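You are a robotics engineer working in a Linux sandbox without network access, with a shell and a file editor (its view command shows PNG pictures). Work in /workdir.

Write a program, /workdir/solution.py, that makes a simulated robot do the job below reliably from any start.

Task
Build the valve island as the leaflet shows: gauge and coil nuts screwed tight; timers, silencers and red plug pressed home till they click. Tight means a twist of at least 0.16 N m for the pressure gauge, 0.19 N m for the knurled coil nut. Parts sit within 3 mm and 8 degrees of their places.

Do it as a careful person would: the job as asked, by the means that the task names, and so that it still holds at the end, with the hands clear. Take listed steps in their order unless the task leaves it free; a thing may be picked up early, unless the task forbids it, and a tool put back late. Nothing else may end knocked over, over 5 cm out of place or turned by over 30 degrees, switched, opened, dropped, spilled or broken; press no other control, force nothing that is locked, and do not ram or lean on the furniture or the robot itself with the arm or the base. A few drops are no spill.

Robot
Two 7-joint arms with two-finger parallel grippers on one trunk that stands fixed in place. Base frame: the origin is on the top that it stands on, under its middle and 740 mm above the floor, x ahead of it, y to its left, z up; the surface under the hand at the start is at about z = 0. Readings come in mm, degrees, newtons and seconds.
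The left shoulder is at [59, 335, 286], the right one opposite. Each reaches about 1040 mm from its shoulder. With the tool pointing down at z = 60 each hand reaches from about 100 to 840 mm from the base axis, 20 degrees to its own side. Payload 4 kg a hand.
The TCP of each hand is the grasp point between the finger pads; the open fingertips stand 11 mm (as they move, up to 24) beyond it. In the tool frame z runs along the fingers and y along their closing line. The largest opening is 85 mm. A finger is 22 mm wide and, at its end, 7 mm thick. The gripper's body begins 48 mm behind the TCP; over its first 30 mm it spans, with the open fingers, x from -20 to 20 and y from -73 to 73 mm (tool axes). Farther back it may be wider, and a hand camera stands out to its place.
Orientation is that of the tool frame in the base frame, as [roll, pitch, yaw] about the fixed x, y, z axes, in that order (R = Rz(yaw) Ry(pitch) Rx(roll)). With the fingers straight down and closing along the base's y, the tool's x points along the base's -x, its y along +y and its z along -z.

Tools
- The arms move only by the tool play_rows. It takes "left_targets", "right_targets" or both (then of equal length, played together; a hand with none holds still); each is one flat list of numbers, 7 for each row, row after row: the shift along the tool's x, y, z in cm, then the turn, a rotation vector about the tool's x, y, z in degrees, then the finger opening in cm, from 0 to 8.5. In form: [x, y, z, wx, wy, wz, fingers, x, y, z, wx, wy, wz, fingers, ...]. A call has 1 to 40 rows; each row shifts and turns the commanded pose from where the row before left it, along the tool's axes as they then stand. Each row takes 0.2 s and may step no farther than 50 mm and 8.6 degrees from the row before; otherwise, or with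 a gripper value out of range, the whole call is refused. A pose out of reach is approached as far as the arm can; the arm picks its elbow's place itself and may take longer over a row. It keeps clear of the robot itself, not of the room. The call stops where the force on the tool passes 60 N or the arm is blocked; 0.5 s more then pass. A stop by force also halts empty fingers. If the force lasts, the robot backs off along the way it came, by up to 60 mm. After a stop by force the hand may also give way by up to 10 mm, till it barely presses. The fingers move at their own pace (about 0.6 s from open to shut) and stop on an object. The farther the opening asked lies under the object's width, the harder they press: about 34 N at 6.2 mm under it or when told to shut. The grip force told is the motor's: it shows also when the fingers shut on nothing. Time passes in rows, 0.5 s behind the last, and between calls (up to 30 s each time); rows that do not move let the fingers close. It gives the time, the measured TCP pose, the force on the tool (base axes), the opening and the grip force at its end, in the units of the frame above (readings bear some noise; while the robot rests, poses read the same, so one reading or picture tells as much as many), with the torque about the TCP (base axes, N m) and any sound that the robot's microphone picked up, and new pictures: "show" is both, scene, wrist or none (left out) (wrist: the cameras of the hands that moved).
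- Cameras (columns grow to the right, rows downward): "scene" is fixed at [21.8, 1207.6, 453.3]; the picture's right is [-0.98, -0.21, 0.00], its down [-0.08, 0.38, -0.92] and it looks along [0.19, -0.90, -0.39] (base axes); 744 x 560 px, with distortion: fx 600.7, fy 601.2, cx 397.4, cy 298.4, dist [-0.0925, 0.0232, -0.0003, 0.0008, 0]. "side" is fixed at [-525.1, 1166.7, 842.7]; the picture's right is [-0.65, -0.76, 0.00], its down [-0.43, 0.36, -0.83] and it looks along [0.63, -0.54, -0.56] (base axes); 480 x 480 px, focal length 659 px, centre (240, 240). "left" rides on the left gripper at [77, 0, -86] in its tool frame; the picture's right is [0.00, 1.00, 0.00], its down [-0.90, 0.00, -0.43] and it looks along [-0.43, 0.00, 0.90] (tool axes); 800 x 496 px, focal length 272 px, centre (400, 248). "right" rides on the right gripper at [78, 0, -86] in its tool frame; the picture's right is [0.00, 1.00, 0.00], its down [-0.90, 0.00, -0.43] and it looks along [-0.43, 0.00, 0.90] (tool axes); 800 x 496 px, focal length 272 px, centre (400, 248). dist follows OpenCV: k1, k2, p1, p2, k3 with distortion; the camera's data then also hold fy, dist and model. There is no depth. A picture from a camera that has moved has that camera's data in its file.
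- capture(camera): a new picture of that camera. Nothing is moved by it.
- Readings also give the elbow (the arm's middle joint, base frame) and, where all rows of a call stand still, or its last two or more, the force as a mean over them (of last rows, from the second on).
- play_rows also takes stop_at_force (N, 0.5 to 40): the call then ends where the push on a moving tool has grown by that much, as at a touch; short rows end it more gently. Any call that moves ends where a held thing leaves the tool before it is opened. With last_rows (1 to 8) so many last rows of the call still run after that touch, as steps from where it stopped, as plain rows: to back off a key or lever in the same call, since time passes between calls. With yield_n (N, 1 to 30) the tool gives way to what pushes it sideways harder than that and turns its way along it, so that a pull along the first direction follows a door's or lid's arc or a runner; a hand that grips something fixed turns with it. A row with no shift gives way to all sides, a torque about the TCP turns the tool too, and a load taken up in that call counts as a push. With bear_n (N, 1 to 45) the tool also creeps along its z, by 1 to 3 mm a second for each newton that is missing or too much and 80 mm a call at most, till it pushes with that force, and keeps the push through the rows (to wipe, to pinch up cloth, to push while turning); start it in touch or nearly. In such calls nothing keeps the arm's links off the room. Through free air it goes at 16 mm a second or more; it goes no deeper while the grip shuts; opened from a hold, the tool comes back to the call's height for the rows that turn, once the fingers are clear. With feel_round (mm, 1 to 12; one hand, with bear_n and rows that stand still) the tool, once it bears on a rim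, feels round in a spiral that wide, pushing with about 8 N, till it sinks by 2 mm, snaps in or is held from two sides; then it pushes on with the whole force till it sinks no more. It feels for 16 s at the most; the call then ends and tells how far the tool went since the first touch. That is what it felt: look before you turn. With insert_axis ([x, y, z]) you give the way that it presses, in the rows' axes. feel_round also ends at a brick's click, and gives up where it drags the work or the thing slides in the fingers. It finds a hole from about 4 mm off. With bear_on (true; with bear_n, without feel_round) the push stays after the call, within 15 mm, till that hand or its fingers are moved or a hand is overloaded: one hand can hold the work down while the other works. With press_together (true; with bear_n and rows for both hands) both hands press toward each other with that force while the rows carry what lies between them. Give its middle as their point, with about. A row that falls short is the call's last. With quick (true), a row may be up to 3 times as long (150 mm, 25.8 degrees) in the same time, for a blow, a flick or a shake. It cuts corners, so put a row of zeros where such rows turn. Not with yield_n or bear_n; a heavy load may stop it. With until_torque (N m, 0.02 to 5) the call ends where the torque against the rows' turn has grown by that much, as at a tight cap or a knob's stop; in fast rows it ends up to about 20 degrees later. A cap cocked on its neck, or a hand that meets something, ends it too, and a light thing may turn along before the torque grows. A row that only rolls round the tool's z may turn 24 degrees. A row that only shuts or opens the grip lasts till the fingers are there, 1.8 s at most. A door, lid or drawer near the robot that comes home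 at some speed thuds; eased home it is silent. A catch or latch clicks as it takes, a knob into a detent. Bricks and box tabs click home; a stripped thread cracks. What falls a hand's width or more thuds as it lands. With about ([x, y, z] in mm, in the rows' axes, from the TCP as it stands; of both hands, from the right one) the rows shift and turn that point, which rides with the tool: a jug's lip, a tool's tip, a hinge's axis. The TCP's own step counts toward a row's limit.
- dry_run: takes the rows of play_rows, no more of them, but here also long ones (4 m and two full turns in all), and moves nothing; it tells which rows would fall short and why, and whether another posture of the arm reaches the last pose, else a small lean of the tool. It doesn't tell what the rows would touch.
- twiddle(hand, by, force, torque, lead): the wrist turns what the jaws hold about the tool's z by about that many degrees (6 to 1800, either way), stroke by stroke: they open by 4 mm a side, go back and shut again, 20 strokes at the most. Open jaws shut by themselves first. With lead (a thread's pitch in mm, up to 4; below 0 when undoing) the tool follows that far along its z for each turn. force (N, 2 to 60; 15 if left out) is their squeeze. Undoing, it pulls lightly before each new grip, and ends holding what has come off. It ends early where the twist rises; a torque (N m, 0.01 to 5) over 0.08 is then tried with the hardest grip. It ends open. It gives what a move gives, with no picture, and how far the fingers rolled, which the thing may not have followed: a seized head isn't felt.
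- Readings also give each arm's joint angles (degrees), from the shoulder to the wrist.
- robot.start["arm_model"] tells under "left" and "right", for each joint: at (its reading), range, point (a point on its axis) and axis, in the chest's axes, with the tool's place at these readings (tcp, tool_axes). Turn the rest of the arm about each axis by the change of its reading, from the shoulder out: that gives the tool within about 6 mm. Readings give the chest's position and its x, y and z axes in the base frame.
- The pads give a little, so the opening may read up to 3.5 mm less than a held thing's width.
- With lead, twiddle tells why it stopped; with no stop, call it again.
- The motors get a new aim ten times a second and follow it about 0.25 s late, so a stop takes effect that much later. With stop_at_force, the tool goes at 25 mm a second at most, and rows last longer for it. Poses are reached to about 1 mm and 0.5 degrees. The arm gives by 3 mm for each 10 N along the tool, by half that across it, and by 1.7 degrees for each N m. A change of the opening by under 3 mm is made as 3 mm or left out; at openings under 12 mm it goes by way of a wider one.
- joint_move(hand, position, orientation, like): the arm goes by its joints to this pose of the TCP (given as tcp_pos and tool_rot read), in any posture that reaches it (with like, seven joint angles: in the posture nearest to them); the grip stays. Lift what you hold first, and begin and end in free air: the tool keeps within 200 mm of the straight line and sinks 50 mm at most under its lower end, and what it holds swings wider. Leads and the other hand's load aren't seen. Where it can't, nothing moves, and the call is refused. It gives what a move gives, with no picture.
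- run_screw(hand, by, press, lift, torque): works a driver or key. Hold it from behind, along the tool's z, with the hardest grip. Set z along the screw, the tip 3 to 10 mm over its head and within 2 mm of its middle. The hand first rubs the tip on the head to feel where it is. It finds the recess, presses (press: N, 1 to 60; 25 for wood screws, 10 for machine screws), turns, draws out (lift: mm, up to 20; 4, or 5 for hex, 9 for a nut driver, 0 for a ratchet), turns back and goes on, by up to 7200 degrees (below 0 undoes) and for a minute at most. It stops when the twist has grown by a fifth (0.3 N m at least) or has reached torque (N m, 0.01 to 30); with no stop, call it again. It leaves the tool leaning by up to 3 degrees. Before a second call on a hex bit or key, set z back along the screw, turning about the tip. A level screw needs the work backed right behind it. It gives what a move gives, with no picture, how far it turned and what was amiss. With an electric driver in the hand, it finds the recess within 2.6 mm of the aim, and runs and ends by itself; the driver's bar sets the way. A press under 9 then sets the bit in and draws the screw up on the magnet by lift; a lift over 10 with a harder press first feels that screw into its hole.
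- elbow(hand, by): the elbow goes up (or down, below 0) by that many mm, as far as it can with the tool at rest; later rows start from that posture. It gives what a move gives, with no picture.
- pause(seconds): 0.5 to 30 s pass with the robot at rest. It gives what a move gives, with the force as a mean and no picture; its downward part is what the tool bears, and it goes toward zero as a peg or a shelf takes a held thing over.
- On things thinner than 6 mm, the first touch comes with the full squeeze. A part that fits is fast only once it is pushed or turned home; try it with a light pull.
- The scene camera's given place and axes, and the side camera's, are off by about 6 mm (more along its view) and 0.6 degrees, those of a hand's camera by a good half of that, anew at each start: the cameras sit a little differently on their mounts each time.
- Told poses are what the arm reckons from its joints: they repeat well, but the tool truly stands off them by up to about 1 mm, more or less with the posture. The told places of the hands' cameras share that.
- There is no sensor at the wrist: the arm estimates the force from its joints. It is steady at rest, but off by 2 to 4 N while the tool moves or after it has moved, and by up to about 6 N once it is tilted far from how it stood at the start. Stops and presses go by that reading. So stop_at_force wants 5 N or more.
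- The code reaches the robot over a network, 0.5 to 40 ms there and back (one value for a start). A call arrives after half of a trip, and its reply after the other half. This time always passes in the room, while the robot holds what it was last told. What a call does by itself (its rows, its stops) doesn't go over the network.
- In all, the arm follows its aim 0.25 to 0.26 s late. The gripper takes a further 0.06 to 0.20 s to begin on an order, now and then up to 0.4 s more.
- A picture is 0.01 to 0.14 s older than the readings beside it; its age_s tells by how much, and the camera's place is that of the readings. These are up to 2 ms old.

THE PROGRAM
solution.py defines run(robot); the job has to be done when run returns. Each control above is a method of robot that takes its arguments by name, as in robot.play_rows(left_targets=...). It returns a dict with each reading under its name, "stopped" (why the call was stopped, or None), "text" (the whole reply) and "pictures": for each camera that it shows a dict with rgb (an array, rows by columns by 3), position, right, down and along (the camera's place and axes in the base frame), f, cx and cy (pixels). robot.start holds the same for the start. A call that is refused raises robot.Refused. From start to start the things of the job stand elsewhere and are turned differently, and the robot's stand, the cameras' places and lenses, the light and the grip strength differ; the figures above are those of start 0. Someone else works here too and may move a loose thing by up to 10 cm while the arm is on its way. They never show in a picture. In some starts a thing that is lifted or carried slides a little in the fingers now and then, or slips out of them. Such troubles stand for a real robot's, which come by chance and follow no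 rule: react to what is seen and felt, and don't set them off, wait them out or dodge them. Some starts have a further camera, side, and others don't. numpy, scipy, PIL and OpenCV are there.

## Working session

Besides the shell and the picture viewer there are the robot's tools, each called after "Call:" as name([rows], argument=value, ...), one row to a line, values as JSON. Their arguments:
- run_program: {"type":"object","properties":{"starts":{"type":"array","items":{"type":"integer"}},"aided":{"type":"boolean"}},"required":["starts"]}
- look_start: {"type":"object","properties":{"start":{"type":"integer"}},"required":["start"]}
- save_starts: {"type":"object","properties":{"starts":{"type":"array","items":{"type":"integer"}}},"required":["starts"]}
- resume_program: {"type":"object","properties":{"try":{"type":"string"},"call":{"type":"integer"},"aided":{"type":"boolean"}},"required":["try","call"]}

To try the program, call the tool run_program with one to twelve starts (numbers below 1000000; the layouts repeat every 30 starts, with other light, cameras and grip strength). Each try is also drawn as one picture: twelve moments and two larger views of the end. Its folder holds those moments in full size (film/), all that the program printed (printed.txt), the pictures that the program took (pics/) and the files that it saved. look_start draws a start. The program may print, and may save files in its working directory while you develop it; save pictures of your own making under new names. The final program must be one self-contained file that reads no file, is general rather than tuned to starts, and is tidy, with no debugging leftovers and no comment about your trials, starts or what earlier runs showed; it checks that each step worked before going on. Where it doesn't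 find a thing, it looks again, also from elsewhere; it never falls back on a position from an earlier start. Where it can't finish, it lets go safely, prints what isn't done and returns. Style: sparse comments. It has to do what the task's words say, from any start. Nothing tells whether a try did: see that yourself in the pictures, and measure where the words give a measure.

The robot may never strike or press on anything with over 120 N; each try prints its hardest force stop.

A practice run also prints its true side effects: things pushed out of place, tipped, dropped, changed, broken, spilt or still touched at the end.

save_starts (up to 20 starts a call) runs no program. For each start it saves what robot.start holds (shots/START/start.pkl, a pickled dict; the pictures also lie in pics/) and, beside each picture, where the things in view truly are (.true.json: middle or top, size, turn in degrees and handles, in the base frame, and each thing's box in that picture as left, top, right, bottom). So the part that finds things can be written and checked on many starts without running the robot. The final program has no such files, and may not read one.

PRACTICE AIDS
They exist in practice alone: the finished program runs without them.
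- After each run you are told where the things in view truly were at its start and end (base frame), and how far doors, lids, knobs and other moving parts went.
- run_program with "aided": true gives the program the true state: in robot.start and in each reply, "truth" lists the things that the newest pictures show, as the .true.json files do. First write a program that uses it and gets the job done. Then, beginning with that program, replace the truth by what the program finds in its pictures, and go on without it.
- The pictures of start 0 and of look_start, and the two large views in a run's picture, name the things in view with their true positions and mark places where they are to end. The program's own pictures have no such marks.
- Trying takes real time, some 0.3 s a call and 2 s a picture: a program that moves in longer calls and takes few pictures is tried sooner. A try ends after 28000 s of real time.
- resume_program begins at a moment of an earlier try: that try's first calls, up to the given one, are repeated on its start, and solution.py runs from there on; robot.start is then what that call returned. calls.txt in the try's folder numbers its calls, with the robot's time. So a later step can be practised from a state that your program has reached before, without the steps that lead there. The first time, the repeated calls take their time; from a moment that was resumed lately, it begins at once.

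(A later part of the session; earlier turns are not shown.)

```bash
cd /workdir && wc -l src/*.py w/devtail.py && cat src/10_geom.py src/20_body.py src/30_parts.py
```

```text
   89 src/10_geom.py
  189 src/20_body.py
  113 src/30_parts.py
  265 src/40_vision.py
  180 src/50_arm.py
  145 src/60_plan.py
  429 src/70_job.py
   60 w/devtail.py
 1470 total
"""Builds the valve island: gauge, coils, coil nuts, timers, silencers and plug, in the leaflet's order.

Everything is found with the hand cameras by fitting simple models to the pictures. Lengths are in mm,
angles in degrees, and poses are 4 x 4 matrices.
"""
from collections import namedtuple
from contextlib import suppress
from functools import cached_property, lru_cache
from itertools import product

import cv2
import numpy as np
from scipy import ndimage
from scipy.spatial.transform import Rotation

X, Y, Z = np.eye(3)
DOWN = np.diag([-1.0, 1.0, -1.0])


class Setback(Exception):
    """A step didn't work out, but another go at it may."""


# ---------------------------------------------------------------- geometry

def rot(axis, degrees):
    vectors = np.multiply.outer(degrees, axis)
    return Rotation.from_rotvec(vectors.reshape(-1, 3), degrees=True).as_matrix().reshape(vectors.shape + (3,))


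def rotvec(R):
    return Rotation.from_matrix(R).as_rotvec(degrees=True)


def length(v):
    return np.linalg.norm(v, axis=-1)


def unit(v):
    return v / np.maximum(length(v), 1e-9)[..., None]


def ramp(value, zero, one):
    return np.clip((value - zero) / (one - zero), 0, 1)


def frame(R=None, p=(0, 0, 0)):
    R = np.eye(3) if R is None else np.asarray(R, float)
    p = np.asarray(p, float)
    T = np.zeros(np.broadcast_shapes(R.shape[:-2], p.shape[:-1]) + (4, 4))
    T[..., :3, :3], T[..., :3, 3], T[..., 3, 3] = R, p, 1
    return T


def inv(T):
    Rt = np.swapaxes(T[..., :3, :3], -1, -2)
    return frame(Rt, -np.einsum("...ij,...j->...i", Rt, T[..., :3, 3]))


def apply(T, points):
    return np.asarray(points, float) @ T[:3, :3].T + T[:3, 3]


def shifted(T, d):
    return frame(T[..., :3, :3], T[..., :3, 3] + d)


def turned(T, axis, degrees, about):
    R = rot(axis, degrees)
    return frame(R, about - R @ about) @ T


def apart(A, B):
    """Distance and angle between poses."""
    cosine = (np.sum(A[..., :3, :3] * B[..., :3, :3], (-1, -2)) - 1) / 2
    return length(A[..., :3, 3] - B[..., :3, 3]), np.degrees(np.arccos(np.clip(cosine, -1, 1)))


def line(A, B, step=45.0):
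    """Poses from A (left out) to B along a straight line."""
    w = rotvec(A[:3, :3].T @ B[:3, :3])
    d = B[:3, 3] - A[:3, 3]
    n = int(max(1, np.ceil(length(d) / step), np.ceil(length(w) / 8)))
    s = np.arange(1, n + 1) / n
    return list(frame(A[:3, :3] @ rot(w, s), A[:3, 3] + np.outer(s, d)))


def grid(*axes):
    return np.array(list(product(*axes)), float)


# ---------------------------------------------------------------- shapes

SIDES = np.column_stack([np.cos(np.arange(24) * np.pi / 12), np.sin(np.arange(24) * np.pi / 12)])
FACES = np.vstack([np.column_stack([SIDES, np.zeros(24)]), Z, -Z])
CONTRAST = {"black": (-1, -1, -1), "white": (1, 1, 1), "metal": (0, 0, 0), "yellow": (1, 1, -2),
            "bronze": (1, 0, -1), "red": (2, -1, -1), "blue": (-1, 0, 1), "green": (-2, 0, 1)}
COLOURS = list(CONTRAST)


def block(x0, x1, y0, y1, z0, z1, colour=None, corner=0.0):
    return ((x0 + x1) / 2, (y0 + y1) / 2, abs(x1 - x0) / 2, abs(y1 - y0) / 2, corner, z0, z1), colour


def rod(radius, z0, z1, colour=None, x=0.0, y=0.0):
    return (x, y, radius, radius, radius, z0, z1), colour


def lifted(points, z):
    return np.column_stack([points, np.broadcast_to(z, len(points))])


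def outline(solid, spacing, corners=True):
    """Points, outward normals and lengths round a solid's cross-section."""
    x, y, a, b, r = solid[:5]
    points, normals, lengths = [], [], []
    for k, (sx, sy) in enumerate([(1, 1), (-1, 1), (-1, -1), (1, -1)]):
        centre = np.array([x + sx * (a - r), y + sy * (b - r)])
        if r > 0 and (corners or r > 0.9 * min(a, b)):
            n = max(2, round(r * np.pi / 2 / spacing))
            t = (k + (np.arange(n) + 0.5) / n) * np.pi / 2
            normals.append(np.column_stack([np.cos(t), np.sin(t)]))
            points.append(centre + r * normals[-1])
            lengths.append(np.full(n, r * np.pi / 2 / n))
        side = 2 * ((b if k % 2 else a) - r)
        if side > 0.1:
            n = max(1, round(side / spacing))
            out, way = SIDES[(6 * k + 6) % 24], SIDES[(6 * k + 12) % 24]
            points.append(centre + r * out + np.outer((np.arange(n) + 0.5) / n * side, way))
            normals.append(np.tile(out, (n, 1)))
            lengths.append(np.full(n, side / n))
    return np.vstack(points), np.vstack(normals), np.concatenate(lengths)


class Body:
    """Upright prisms with rounded corners; one of no thickness is a mark on a face."""

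    def __init__(self, *pieces):
        self.solids = np.array([piece[0] for piece in pieces], float)
        self.colours = [piece[1] for piece in pieces]
        self.thick = self.solids[:, 6] > self.solids[:, 5]
        s = self.bulk = self.solids[self.thick]
        rims = s[:, None, :2] + np.sign(SIDES + 1e-6) * (s[:, None, 2:4] - s[:, None, 4:5]) + s[:, None, 4:5] * SIDES
        self.corners = np.array([np.vstack([lifted(rim, z0), lifted(rim, z1)]) for rim, (z0, z1) in zip(rims, s[:, 5:])])
        self.planes = (self.corners @ FACES.T).max(1)
        self.centres = np.column_stack([s[:, :2], s[:, 5:].mean(1)])
        self.radii = length(self.corners - self.centres[:, None]).max(1)
        self.middle = (self.corners.min((0, 1)) + self.corners.max((0, 1))) / 2
        self.radius = length(self.corners - self.middle).max()

    def extent(self, direction):
        return (self.corners @ direction).max()

    def distance(self, points):
        """How far points lie outside; below 0 inside."""
        return ((points @ FACES.T)[:, None] - self.planes).max(-1).min(-1)

    def hides(self, points, eye, grow=-0.4):
        way, centres = points - eye, self.centres - eye
        far = length(way)[:, None]
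        along = way @ centres.T / far
        closest = np.clip(along, 0, far)
        i, j = np.nonzero(length(centres) ** 2 - closest * (2 * along - closest) < (self.radii + 2 * abs(grow)) ** 2)
        rate = way[i] @ FACES.T + 1e-9
        t = (self.planes[j] + grow - FACES @ eye) / rate
        hidden = np.zeros(len(points), bool)
        hidden[i[np.where(rate < 0, t, 0).max(-1) < np.where(rate > 0, t, 1).min(-1).clip(max=1)]] = True
        return hidden

    @cached_property
    def spacing(self):
        return max(1.5, self.radius / 40)

    @cached_property
    def rims(self):
        rims = []
        for solid, colour, thick in zip(self.solids, self.colours, self.thick):
            p, n, _ = outline(solid, self.spacing, corners=False)
            for z, up in (((solid[5], -1), (solid[6], 1)) if thick else ((solid[6], 0),)) if colour else ():
                rims.append(np.hstack([lifted(p, z), lifted(n[:, ::-1] * [-1, 1], 0), -lifted(n, up),
                                       np.tile(CONTRAST[colour], (len(p), 1))]))
        return np.vstack(rims)

    def edges(self, eye):
        """The edges that show from eye: points, tangents, ways inward and colour contrasts."""
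        rims = self.rims.copy()
        facing = (rims[:, :3] - eye) * rims[:, 6:9]
        rims[(facing[:, 0] + facing[:, 1] > 0) & (facing[:, 2] > 0), 9:] = 0
        found = [rims]
        for (x, y, a, b, r, z0, z1), colour in zip(self.solids, self.colours):
            n = int((z1 - z0) / self.spacing)
            for side in (-1, 1) if n and colour else ():
                p = np.array([x, y])
                for _ in range(2):
                    out = side * unit((eye[:2] - p)[::-1] * [-1, 1])
                    p = [x, y] + np.sign(out) * [a - r, b - r] + r * out
                rows = np.tile([*p, 0, *Z, *-out, 0, *CONTRAST[colour]], (n, 1))
                rows[:, 2] = z0 + (np.arange(n) + 0.5) / n * (z1 - z0)
                found.append(rows)
        found = np.vstack(found)
        return np.split(found[~self.hides(found[:, :3], eye)], 4, axis=1)

    @lru_cache(maxsize=64)
    def skin(self, spacing):
        """Points on the surface with their normals, areas and colour numbers."""
        rows = []
        for solid, colour in zip(self.solids[self.thick], np.array(self.colours, object)[self.thick]):
            x, y, a, b, r, z0, z1 = solid
            p, n, lengths = outline(solid, spacing)
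            nx, ny, nz = (max(2, round(v / spacing)) for v in (2 * a, 2 * b, z1 - z0))
            own = [np.column_stack([lifted(p, z0 + (k + 0.5) / nz * (z1 - z0)), lifted(n, 0), lengths * (z1 - z0) / nz])
                   for k in range(nz)]
            face = ((grid(range(nx), range(ny)) + 0.5) / [nx, ny] * 2 - 1) * [a, b]
            face = face[length(np.maximum(abs(face) - [a - r, b - r], 0)) <= r] + [x, y]
            area = (4 * a * b - (4 - np.pi) * r * r) / len(face)
            own += [np.hstack([lifted(face, z), np.tile([0, 0, s, area], (len(face), 1))]) for z, s in ((z0, -1), (z1, 1))]
            rows.append(lifted(np.vstack(own), COLOURS.index(colour or "metal")))
        rows = np.vstack(rows)
        for (x, y, a, b, r, z0, z1), colour in zip(self.solids, self.colours):
            if z0 == z1 and min(a, b) > spacing / 2:
                inside = length(np.maximum(abs(rows[:, :2] - [x, y]) - [a - r, b - r], 0)) <= r
                rows[inside & (abs(rows[:, 2] - z0) < 0.01), 7] = COLOURS.index(colour)
        rows = rows[self.distance(rows[:, :3] + 0.2 * rows[:, 3:6]) > 0]
        return rows[:, :3], rows[:, 3:6], rows[:, 6], rows[:, 7].astype(int)

    @cached_property
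    def cloud(self):
        """Points all over the body, closer together on its small pieces."""
        points = []
        for solid, corners, radius in zip(self.bulk, self.corners, self.radii):
            spacing = np.clip(radius / 3, 5, 22)
            rim = np.vstack([outline(solid, spacing)[0], corners[1:24:6, :2]])
            points += [lifted(rim, z) for z in np.linspace(*solid[5:], 2 + int((solid[6] - solid[5]) / spacing))]
        points = np.vstack(points)
        return points[self.distance(points) > -0.5]


def fingertip(opening):
    """How far the fingertips stand beyond the TCP."""
    return np.sqrt(57.5 ** 2 - (opening / 2 - 5.7) ** 2) - 32.2


def fingers(opening, t):
    h, pieces = opening / 2 + 0.4, [block(-24, 24, -38, 38, -100, -56)]
    for s in (-1, 1):
        pieces += [block(-11, 11, s * h, s * (h + 6.5), t - 37.5, t, "black"),
                   block(-8, 8, s * (h + 6), s * (h + 12), t - 40, t - 7),
                   block(-14, 14, s * (h + 1), s * (h + 15), t - 52, t - 35),
                   block(-14, 14, s * (h + 10), s * (h + 32), t - 62, t - 44),
                   block(-19.5, 19.5, s * (h / 2 + 5), s * (h + 14), t - 66, t - 42),
                   block(-19.5, 19.5, s * 7, s * (h / 2 + 48), -95, t - 62)]
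    return pieces


@lru_cache(maxsize=None)
def gripper(opening):
    """What the hand's camera sees of the hand."""
    return Body(*fingers(opening, fingertip(opening)))


@lru_cache(maxsize=None)
def hand(opening, width):
    """The room that hand, camera and wrist take while the fingers go from an opening to a width."""
    return Body(*fingers(opening, fingertip(width)), rod(39, -150, -94), rod(48, -360, -135), block(-58, -35, -22, 22, -118, -78),
                block(0, 76, -48, 48, -175, -135), block(35, 70, -9, 9, -126, -96), block(62, 102, -17, 17, -117, -77))


class Thing:
    def __init__(self, body, pose, kind=None):
        self.body, self.pose, self.kind = body, pose, kind

    @property
    def middle(self):
        return apply(self.pose, self.body.middle)

    def hides(self, points, eye, grow=-0.4):
        back = inv(self.pose)
        return self.body.hides(apply(back, points), apply(back, eye), grow)


# ---------------------------------------------------------------- the station and its parts

TOP = 32.0
STEMS = (-56, 0, 56)
RINGS = np.array([[-43, -73, 33.3], [-43, 73, 33.3], [-43, 30, 33.3]])
MANIFOLD = Body(
    block(-62.5, 62.5, -95, 95, 0, TOP, "metal", 3), block(-11, 11, -116, 116, 0, 3),
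    *[rod(4.5, 3, 7.5, None, 0, y) for y in (-106, 106)],
    *[rod(r, z, z, colour, x, y) for (x, y, z), ring, hole in zip(RINGS, (8, 8, 7), (3.7, 3.7, 2.8))
      for r, colour in ((ring, "blue"), (hole, "black"))],
    rod(9.1, 33.7, 33.7, "metal", -43, -20), rod(5.4, 33.7, 33.7, "black", -43, -20),
    *[rod(r, z0, z1, "metal", x, y) for y in STEMS for r, z0, z1, x in ((6, TOP, 68, 42), (3.9, 68, 77.3, 42), (2.5, TOP, 38.5, 10))])
RACK = Body(block(-68, 148, 158, 202, 0, 21))
# What to keep off, seen from the manifold: the leaflets, the wall and the kit beyond the tape.
SURROUNDINGS = Body(
    *[block(238 + x, 900, y - 228, y + 228, 0, 10 + 1.38 * x) for x in range(0, 196, 7) for y in (0, -605)],
    block(470, 900, -1500, 900, 0, 1500), block(50, 150, -420, -300, 0, 18), block(-62, 24, -420, -334, 0, 66),
    block(116, 148, -420, -362, 0, 46), block(-130, 200, -900, -415, 0, 150))
BENCH = (-340, 250), (-298, 250)
TRUNK = Body(rod(51, 0, 45), block(-130, 77, -28, 28, 68, 88, None, 8), block(-400, 20, -22, 22, 88, 1500, None, 20),
             *[rod(50, 0, 1500, None, 60, y) for y in (-330, 330)])


def lay(down):
    """The rotation that makes a part's direction point down."""
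    axis = np.cross(down, -Z)
    return rot(unit(axis) if length(axis) > 1e-6 else Y, np.degrees(np.arccos(-unit(down)[2])))


class Kind:
    """A sort of part, drawn as it stands when fitted.

    seats: its places on the manifold. entry: how far above its seat it meets what takes it, and lead:
    how much of that way it sinks under a light touch. thread: pitch and degrees of turn, if it is screwed. clicks: it is a push fit.
    spins: turns about z that change nothing. downs: the sides it may rest on; it is put down on the first two.
    grips: closing axis, middle and width; only the first suits the seat. floor: the lowest the fingers may be.
    patch: its main colour with height, radius and the radius of what surrounds it.
    """

    def __init__(self, name, body, seats, entry, lead, spins, downs, grips, floor, patch, thread=None, clicks=False, short=0):
        self.name, self.body, self.seats = name, body, frame(p=seats)
        self.entry, self.lead, self.floor, self.thread, self.clicks, self.patch = entry, lead, floor, thread, clicks, patch
        self.short = short
        self.round, self.twins = spins > 2, frame(rot(Z, np.arange(spins) * 360 / spins))
        self.rests = np.array([frame(lay(down), body.extent(unit(down)) * Z) for down in downs])
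        limits = [(unit(down), body.extent(unit(down)) - 2) for down in downs if length(down) == 1]
        found = [(self.grasp(closing * sign, middle, width, tilt, limits), width, i == 0)
                 for i, (closing, middle, width) in enumerate(grips)
                 for sign in ((1,) if spins > 1 and closing[2] == 0 else (1, -1)) for tilt in range(-180, 180, 15)]
        self.grasps, self.widths, self.fitting = (np.array(column) for column in zip(*[f for f in found if f[0] is not None]))

    def grasp(self, closing, middle, width, tilt, limits):
        """The tool's pose in the part, with the pads drawn back from whatever the part may stand on."""
        along = rot(closing, tilt) @ (X if closing[2] else -Z)
        across = np.cross(closing, along)
        end = middle + 10 * along
        for down, limit in [(-Z, -self.floor)] + [(s * d, v) for d, v in limits for s in ((1, -1) if d[0] and self.round else (1,))]:
            if down @ along > 0.2 and abs(down @ closing) < 0.5:
                end = end - down * max(0, down @ end + 11 * abs(down @ across) - limit)
        if min((end - middle) @ along, 11 - abs((end - middle) @ across)) > 0.5:
            return frame(np.column_stack([across, closing, along]), end - fingertip(width) * along)

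    def resting(self, poses):
        """The number of the rest that each pose is nearest to."""
        up = poses[..., 2, :3]
        if self.round:
            up = length(up[..., :2])[..., None] * X + up * Z
        return (up @ self.rests[:, 2, :3].T).argmax(-1)

    def lies(self, rests, step):
        """The ways it may rest, with its middle over the origin."""
        poses = []
        for rest in rests:
            upright = abs(rest[2, 2]) > 0.99
            rest = shifted(rest, -apply(rest, self.body.middle) * [1, 1, 0])
            poses += list(frame(rot(Z, np.arange(0, 360 / len(self.twins) if upright else 360, max(step, 15)))) @ rest)
        return np.array(poses)


GAUGE = Kind(
    "pressure gauge",
    Body(rod(5, 0, 8, "bronze"), rod(7.5, 8, 17, "bronze"), rod(20, 17, 36.5, "black"), rod(18, 36.5, 36.5, "white")),
    seats=[(-43, -20, 26.5)], entry=7.2, lead=2.5, spins=24, downs=[-Z, -X, Z, -0.9 * X - 0.79 * Z],
    grips=[(Y, 27.5 * Z, 40)], floor=12, patch=("black", 25, 17, 36), thread=(1.0, 1050))
COIL = Kind(
    "coil",
    Body(block(-15, 15, -15, 15, 0, 36, "black", 2.5), block(-47, -15, -15, 15, 0, 19.5, "black", 2.5),
         block(-35.7, -28.3, -6, 6, 19.5, 27.5, "white", 0.5), rod(6.2, 36, 36, "black")),
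    seats=[(42, y, TOP) for y in STEMS], entry=45.3, lead=43, spins=1, downs=[-Z, X, Y, -Y, -X, Z, Z - 0.42 * X],
    grips=[(Y, 18 * Z - 6 * X, 30), (X, 12 * Z, 62), (Z, 18 * Z, 36)], floor=2, patch=("black", 14, 8, 46))
NUT = Kind(
    "coil nut",
    Body(rod(7.5, 0, 4.5, "metal"), rod(12, 4.5, 14, "metal"), rod(4.5, 14, 14, "black"), rod(4.5, 0, 0, "black")),
    seats=[(42, y, 68) for y in STEMS], entry=9.3, lead=0.8, spins=24, downs=[-Z, -X, Z],
    grips=[(Y, 9.5 * Z, 25)], floor=2.5, patch=("black", 13.5, 1.5, 9), thread=(1.2, 2200))
TIMER = Kind(
    "timer",
    Body(block(-13.5, 13.5, -13.5, 13.5, 0, 30.3, "yellow", 2.5), rod(5.3, 30.3, 30.3, "black"),
         block(-4.6, 4.6, -0.9, 0.9, 30.3, 30.3, "white"), *[rod(1.3, 30.3, 30.3, "green", 0, y) for y in (-9, 9)],
         block(-4.3, 4.3, -6.3, 6.3, 0, 0, "black")),
    seats=[(10, y, 52) for y in STEMS], entry=7.5, lead=-1.5, spins=2, downs=[-Z, X, Y, Z],
    grips=[(Y, 16 * Z, 27), (X, 16 * Z, 27), (Z, 15 * Z, 30)], floor=2, patch=("yellow", 15, 8, 27), clicks=True)
SILENCER = Kind(
    "silencer", Body(rod(3.75, 0, 14, "black"), rod(7.7, 14, 19.7, "black"), rod(7.7, 19.7, 49.7, "bronze")),
    seats=RINGS[:2] - 14 * Z, entry=14, lead=2, spins=24, downs=[-X],
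    grips=[(Y, 35 * Z, 15.6)], floor=17, patch=("bronze", 8, 3, 19), clicks=True)
PLUG = Kind(
    "red plug", Body(rod(2.9, 0, 14, "black"), rod(6.6, 14, 31.7, "red")),
    seats=RINGS[2:] - 14 * Z, entry=14, lead=2, spins=24, downs=[-X],
    grips=[(Y, 24 * Z, 13)], floor=8, patch=("red", 7, 2.5, 15), clicks=True, short=6.5)
ORDER = GAUGE, COIL, NUT, TIMER, SILENCER, PLUG
```

```bash
cd /workdir && cat src/50_arm.py && cat w/devtail.py
```

```text
# ---------------------------------------------------------------- moving

LINKS = 420.8, 314.3, 309.5
LOWEST, HIGHEST, EASE = np.array([[-105, -25, 25, -115, 12, -170], [170, 115, 143.5, 115, 112, 170], [10, 10, 6, 25, 12, 25]])
NEVER = 1000.0
HOVER = 55.0


class Relief:
    """How high things stand over the bench, with a narrow, a fair and a wide margin round them."""
    MARGINS, CORNER, SHAPE = (1.5, 5, 15), np.array([-400, -1000]), np.array([1400, 2200])

    def __init__(self, things):
        self.layers = np.ones((3, *self.SHAPE), np.float32)
        solids = [apply(thing.pose, corners) for thing in things for corners in thing.body.corners]
        for corners in sorted(solids, key=lambda c: c[:, 2].max()):
            hull = cv2.convexHull(np.round(corners[:, :2] - self.CORNER)[:, ::-1].astype(np.int32))
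            for layer, margin in zip(self.layers, self.MARGINS):
                cv2.fillConvexPoly(layer, hull, corners[:, 2].max() + margin)
                cv2.polylines(layer, [hull], True, corners[:, 2].max() + margin, round(2 * margin) - 1)

    def under(self, poses, cloud):
        """The heights of a cloud's points at some poses, and those of the layers there."""
        points = cloud @ np.swapaxes(poses[:, :3, :3], 1, 2) + poses[:, None, :3, 3]
        i, j = np.moveaxis(np.clip(points[..., :2] - self.CORNER + 0.5, 0, self.SHAPE - 1).astype(int), -1, 0)
        return points[..., 2], self.layers[:, i, j]

    def overlaps(self, poses, cloud):
        """For each pose and margin: how many points of a cloud are too low."""
        return np.vstack([np.less(*self.under(some, cloud)).sum(-1).T for some in np.array_split(poses, 1 + len(poses) // 200)])

    def clear(self, poses, cloud, tight=False):
        """Which poses are fit for travel, even over a part that isn't known; tight ones may pass close by the trunk."""
        z, (narrow, _, wide) = self.under(poses, cloud)
        return (z > np.where(tight & (wide > 1000), np.maximum(narrow, 100), np.maximum(wide, 55))).all(-1)


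class Arm:
    """One arm. It is planned as if its elbow stayed upright, which leaves six joints."""

    def __init__(self, robot, side):
        self.robot, self.side, self.last = robot, side, robot.start
        self.outward = 1 if side == "left" else -1
        self.shoulder = robot.start["chest position"] + 60 * X + 330 * self.outward * Y
        self.camera = Camera(robot.start["pictures"][side], self.pose)
        self.aim, self.opening = self.pose, 85.0
        self.failed_poses, self.clicked = [], False
        self.part = self.grasp = self.width = None

    def reading(self, name):
        return self.last[f"{self.side}_{name}"]

    @property
    def pose(self):
        return frame(Rotation.from_euler("xyz", self.reading("tool_rot"), degrees=True).as_matrix(), self.reading("tcp_pos"))

    @property
    def carried(self):
        """Where the held part is."""
        return self.pose @ inv(self.grasp)

    @property
    def cloud(self):
        if self.part:
            return np.vstack([hand(self.width, self.width).cloud, apply(inv(self.grasp), self.part.body.cloud)])
        return hand(self.opening, self.opening).cloud

    def joints(self, poses):
        upper, fore, rest = LINKS
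        v = poses[..., :3, 3] - rest * poses[..., :3, 2] - self.shoulder
        elbow = np.arccos(np.clip((length(v) ** 2 - upper ** 2 - fore ** 2) / (2 * upper * fore), -1, 1))
        lift = np.arctan2(length(v[..., :2]), v[..., 2]) - np.arctan2(fore * np.sin(elbow), upper + fore * np.cos(elbow))
        swing, lift, elbow = np.degrees([np.arctan2(v[..., 1], v[..., 0]), lift, elbow])
        M = np.swapaxes(rot(Z, swing) @ rot(Y, lift + elbow), -1, -2) @ poses[..., :3, :3]
        wrist = np.arctan2(M[..., 1, 2], M[..., 0, 2]), np.arccos(M[..., 2, 2].clip(-1, 1)), np.arctan2(-M[..., 2, 1], M[..., 2, 0])
        return np.stack([swing, lift, elbow, *np.degrees(wrist)], -1)

    def tool(self, joints):
        swing, lift, elbow, twist, bend, roll = np.moveaxis(joints, -1, 0)
        upper = rot(Z, swing) @ rot(Y, lift)
        fore = upper @ rot(Y, elbow)
        R = fore @ rot(Z, twist) @ rot(Y, bend) @ rot(Z, roll + 180)
        return frame(R, self.shoulder + sum(link * axes[..., 2] for link, axes in zip(LINKS, (upper, fore, R))))

    def above(self, bearing, reach, z):
        """The easy pose at a place given from the shoulder: fingers down, camera outward."""
        return frame(rot(Z, bearing + 180) @ DOWN, self.shoulder * [1, 1, 0] + rot(Z, bearing) @ [reach, 0, z])

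    def strain(self, poses):
        joints = self.joints(poses) * [self.outward, 1, 1, 1, 1, 1]
        room = np.minimum(joints - LOWEST, HIGHEST - joints)
        cost = np.sum(4 * ramp(room, EASE, 0) ** 2 + NEVER * (room < 0), -1)
        for failed in self.failed_poses:
            far, turn = apart(poses, failed)
            cost = cost + 50 * (far < 100) * (turn < 25)
        return cost

    def way_to(self, poses):
        """Roughly the seconds that it takes to get there."""
        far, _ = apart(poses, self.aim)
        return np.maximum(far / 200, abs(self.joints(poses) - self.joints(self.aim)).max(-1) / 40)

    def swing(self, A, B):
        """Poses from A to B, a row apart, with the joints turning evenly."""
        a, b, fine = self.joints(A), self.joints(B), np.linspace(0, 1, 61)
        poses = self.tool(a + np.outer(fine, b - a))
        far, turn = apart(poses[:-1], poses[1:])
        rows = np.cumsum([0, *np.maximum(far / 45, turn / 7.8)])
        return self.tool(a + np.outer(np.interp(np.linspace(0, rows[-1], int(rows[-1]) + 2), rows, fine), b - a))

    def route(self, A, B, relief, tight):
        """Up, across and down again, no higher than needed; None if there is no such way."""
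        cloud, ends = self.cloud, []
        for end in (A, B):
            poses = shifted(end, np.outer([0, 20, 45, 75, 110, 160, 220], Z))
            ends.append(poses[relief.clear(poses, cloud, tight) & (self.joints(poses)[:, 2] > 15)])
        for start, stop in sorted(product(*ends), key=lambda pair: pair[0][2, 3] + pair[1][2, 3]):
            across = self.swing(start, stop)
            if relief.clear(across, cloud, tight).all():
                up, down = line(A, start) + [start], [stop] + line(stop, B)
                return up * int(start[2, 3] > A[2, 3]) + list(across[1:]) + down * int(stop[2, 3] > B[2, 3])

    def path(self, goal, relief):
        """A route to a pose, if need be by way of an easy one."""
        bearings = np.linspace(self.joints(self.aim)[0], self.joints(goal)[0], 3)[[1, 0, 2]]
        vias = [[self.above(bearing, reach, z)] for reach, z in ((420, 200), (520, 250), (380, 380), (230, 300)) for bearing in bearings]
        for tight, via in product((False, True), [[]] + vias):
            stations = [self.aim, *via, goal]
            legs = [self.route(A, B, relief, tight) for A, B in zip(stations, stations[1:])]
            if all(legs):
                return sum(legs, [])

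    def travel(self, goal, relief):
        poses = self.path(goal, relief)
        if poses is None or self.play(poses) or max(np.divide(apart(self.pose, goal), (8, 4))) > 1:
            self.failed_poses.append(goal)
            raise Setback(f"the {self.side} hand didn't get to its place")

    def play(self, poses, **options):
        """Leads the commanded pose through these poses; gives the reason if that was stopped."""
        for first in range(0, len(poses), 40):
            some = np.array(poses[first:first + 40])
            steps = inv(np.array([self.aim, *some[:-1]])) @ some
            rows = np.column_stack([steps[:, :3, 3] / 10, rotvec(steps[:, :3, :3]), np.full(len(some), self.opening / 10)])
            self.last = self.robot.play_rows(**{self.side + "_targets": rows.round(5).ravel().tolist()}, **options)
            self.clicked |= any(sound in self.last["text"] for sound in ("heard: snap", "heard: click"))
            astray = max(np.divide(apart(self.pose, some[-1]), (4, 2))) > 1
            note("played", self, some, options, quiet=True)
            self.aim = self.pose if self.last["stopped"] or astray else some[-1]
            if self.part and self.reading("grip_width") < self.width - 7:
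                name, self.part = self.part.kind.name, None
                raise Setback(f"the {name} slipped out of the fingers")
            if self.last["stopped"] or astray:
                return self.last["stopped"] or (first + 40 < len(poses) and "fell short")

    def go(self, pose, step=45.0, **options):
        return self.play(line(self.aim, pose, step), **options)

    def shift(self, by, step=45.0, **options):
        return self.go(shifted(self.aim, by), step, **options)

    def steer(self, point, step=45.0, **options):
        """Shifts the hand so that the held part's tip, or else the TCP, comes to a point."""
        return self.shift(point - (self.carried if self.part else self.pose)[:3, 3], step, **options)

    def set_fingers(self, opening):
        self.opening = min(opening, 85.0)
        self.play([self.aim])

    def release(self):
        self.part = None
        self.set_fingers(self.width + 9)

    def look(self):
        picture = self.robot.capture(camera=self.side)["pictures"][self.side]
        view = View(self.camera, told_pose(picture) @ inv(self.camera.told), self.reading("grip_width"), picture["rgb"])
        note("looked", self, view, picture, quiet=True)
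        return view


# ---- development aids
import pickle, time, os, traceback
LOG = open('log.txt', 'w'); CALLS = [0]; NVIEW = [0]; STATE = {}
def fmt(a):
    if isinstance(a, np.ndarray) and a.shape == (4, 4): return '<%s z%s x%s>' % (a[:3, 3].round(1).tolist(), a[:3, 2].round(2).tolist(), a[:3, 0].round(2).tolist())
    if isinstance(a, np.ndarray): return str(a.astype(float).round(2).tolist()).replace(' ', '')
    if isinstance(a, float): return '%.2f' % a
    return str(a)
def log(*a): print(*map(fmt, a), file=LOG, flush=True)
def dump(job):
    s = job.station
    return dict(base=s.base, cams=[(a.camera.told, a.camera.mount, a.camera.white, a.camera.calibrated) for a in job.arms], arm=job.arm and job.arms.index(job.arm),
                parts=[[(ORDER0.index(p.kind), p.pose) for p in l if p.kind] for l in (s.fitted, s.loose)], aims=[(a.aim, a.opening) for a in job.arms])
ORDER0 = ORDER
def note(tag, *a, quiet=False):
    if tag == 'played':
        arm, some, opt = a; l = arm.last
        extra = [x[:110] for x in l['text'].split('\n') if not x.startswith(('left', 'right', 'chest', 't:', 'truth'))]
        log('   . %d t%.0f %s n%d' % (CALLS[0], l['t'], arm.side[0], len(some)), arm.pose[:3, 3].round(1), 'e', (arm.pose - some[-1])[:3, 3].round(1), '%.1f' % apart(arm.pose, some[-1])[1], 'F', np.array(arm.reading('force')), 'Tz', arm.reading('wrist_torque')[2], 'w', arm.reading('grip_width'), 'q', str(np.round(arm.reading('joint angles')).astype(int).tolist()).replace(' ', ''), *extra)
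    elif tag == 'looked':
        arm, view, pic = a; NVIEW[0] += 1
        ok, png = cv2.imencode('.png', pic['rgb'])
        pickle.dump(dict(pic={k: v for k, v in pic.items() if k != 'rgb'}, png=png, tool=view.tool, width=view.opening, side=arm.side, state=dump(STATE['job']), truth=STATE.get('truth'),
                         held=arm.part and (ORDER0.index(arm.part.kind), arm.grasp)), open('view%03d.pkl' % NVIEW[0], 'wb'))
        log('view', NVIEW[0], view.tool)
        if arm.part and STATE.get('truth'):
            m = apply(arm.carried, arm.part.body.middle); o = min(STATE['truth'], key=lambda o: length(m - o['centre']))
            log('   truth in hand', np.array(o['centre']) - m, o['yaw'], o['tilt'])
    elif tag == 'checkpoint':
        pickle.dump(dump(a[0]), open('state%d.pkl' % CALLS[0], 'wb')); log('== checkpoint', CALLS[0], 'fitted', len(a[0].station.fitted), 'cpu', round(time.process_time() - STATE['cpu']))
    elif tag == 'begin':
        job = STATE['job'] = a[0]
        if RESUME:
            d = pickle.load(open('/workdir/runs/%s/state%d.pkl' % RESUME, 'rb')); s = job.station; s.base = d['base']; CALLS[0] = RESUME[1]
            for arm, c, m in zip(job.arms, d['cams'], d['aims']): arm.camera.told, arm.camera.mount, arm.camera.white, arm.camera.calibrated = c; arm.aim, arm.opening = m
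            s.fitted, s.loose = ([Thing(ORDER0[k].body, p, ORDER0[k]) for k, p in l] for l in d['parts'])
            job.arm = job.arms[d['arm']]; job.find_station = lambda: None
    else: log(('   ' if quiet else '') + tag, *a)
class Counted:
    def __init__(s, robot):
        s.robot = robot; s.start = robot.start; s.Refused = robot.Refused
        if RESUME: s.start = dict(robot.start, pictures=pickle.load(open('/workdir/shots/0/start.pkl', 'rb'))['pictures'])
    def __getattr__(s, name):
        def call(**k):
            r = getattr(s.robot, name)(**k); CALLS[0] += 1
            if name == 'capture': STATE['truth'] = r.get('truth')
            return r
        return call
_print = print
def print(*a, **k):
    _print(*a, **k)
    if 'file' not in k: _print('!!', *a, file=LOG, flush=True)
_run = run
RESUME = None
def run(robot):
    STATE['cpu'] = time.process_time()
    try: _run(Counted(robot))
    except Exception: log(traceback.format_exc()); raise
```

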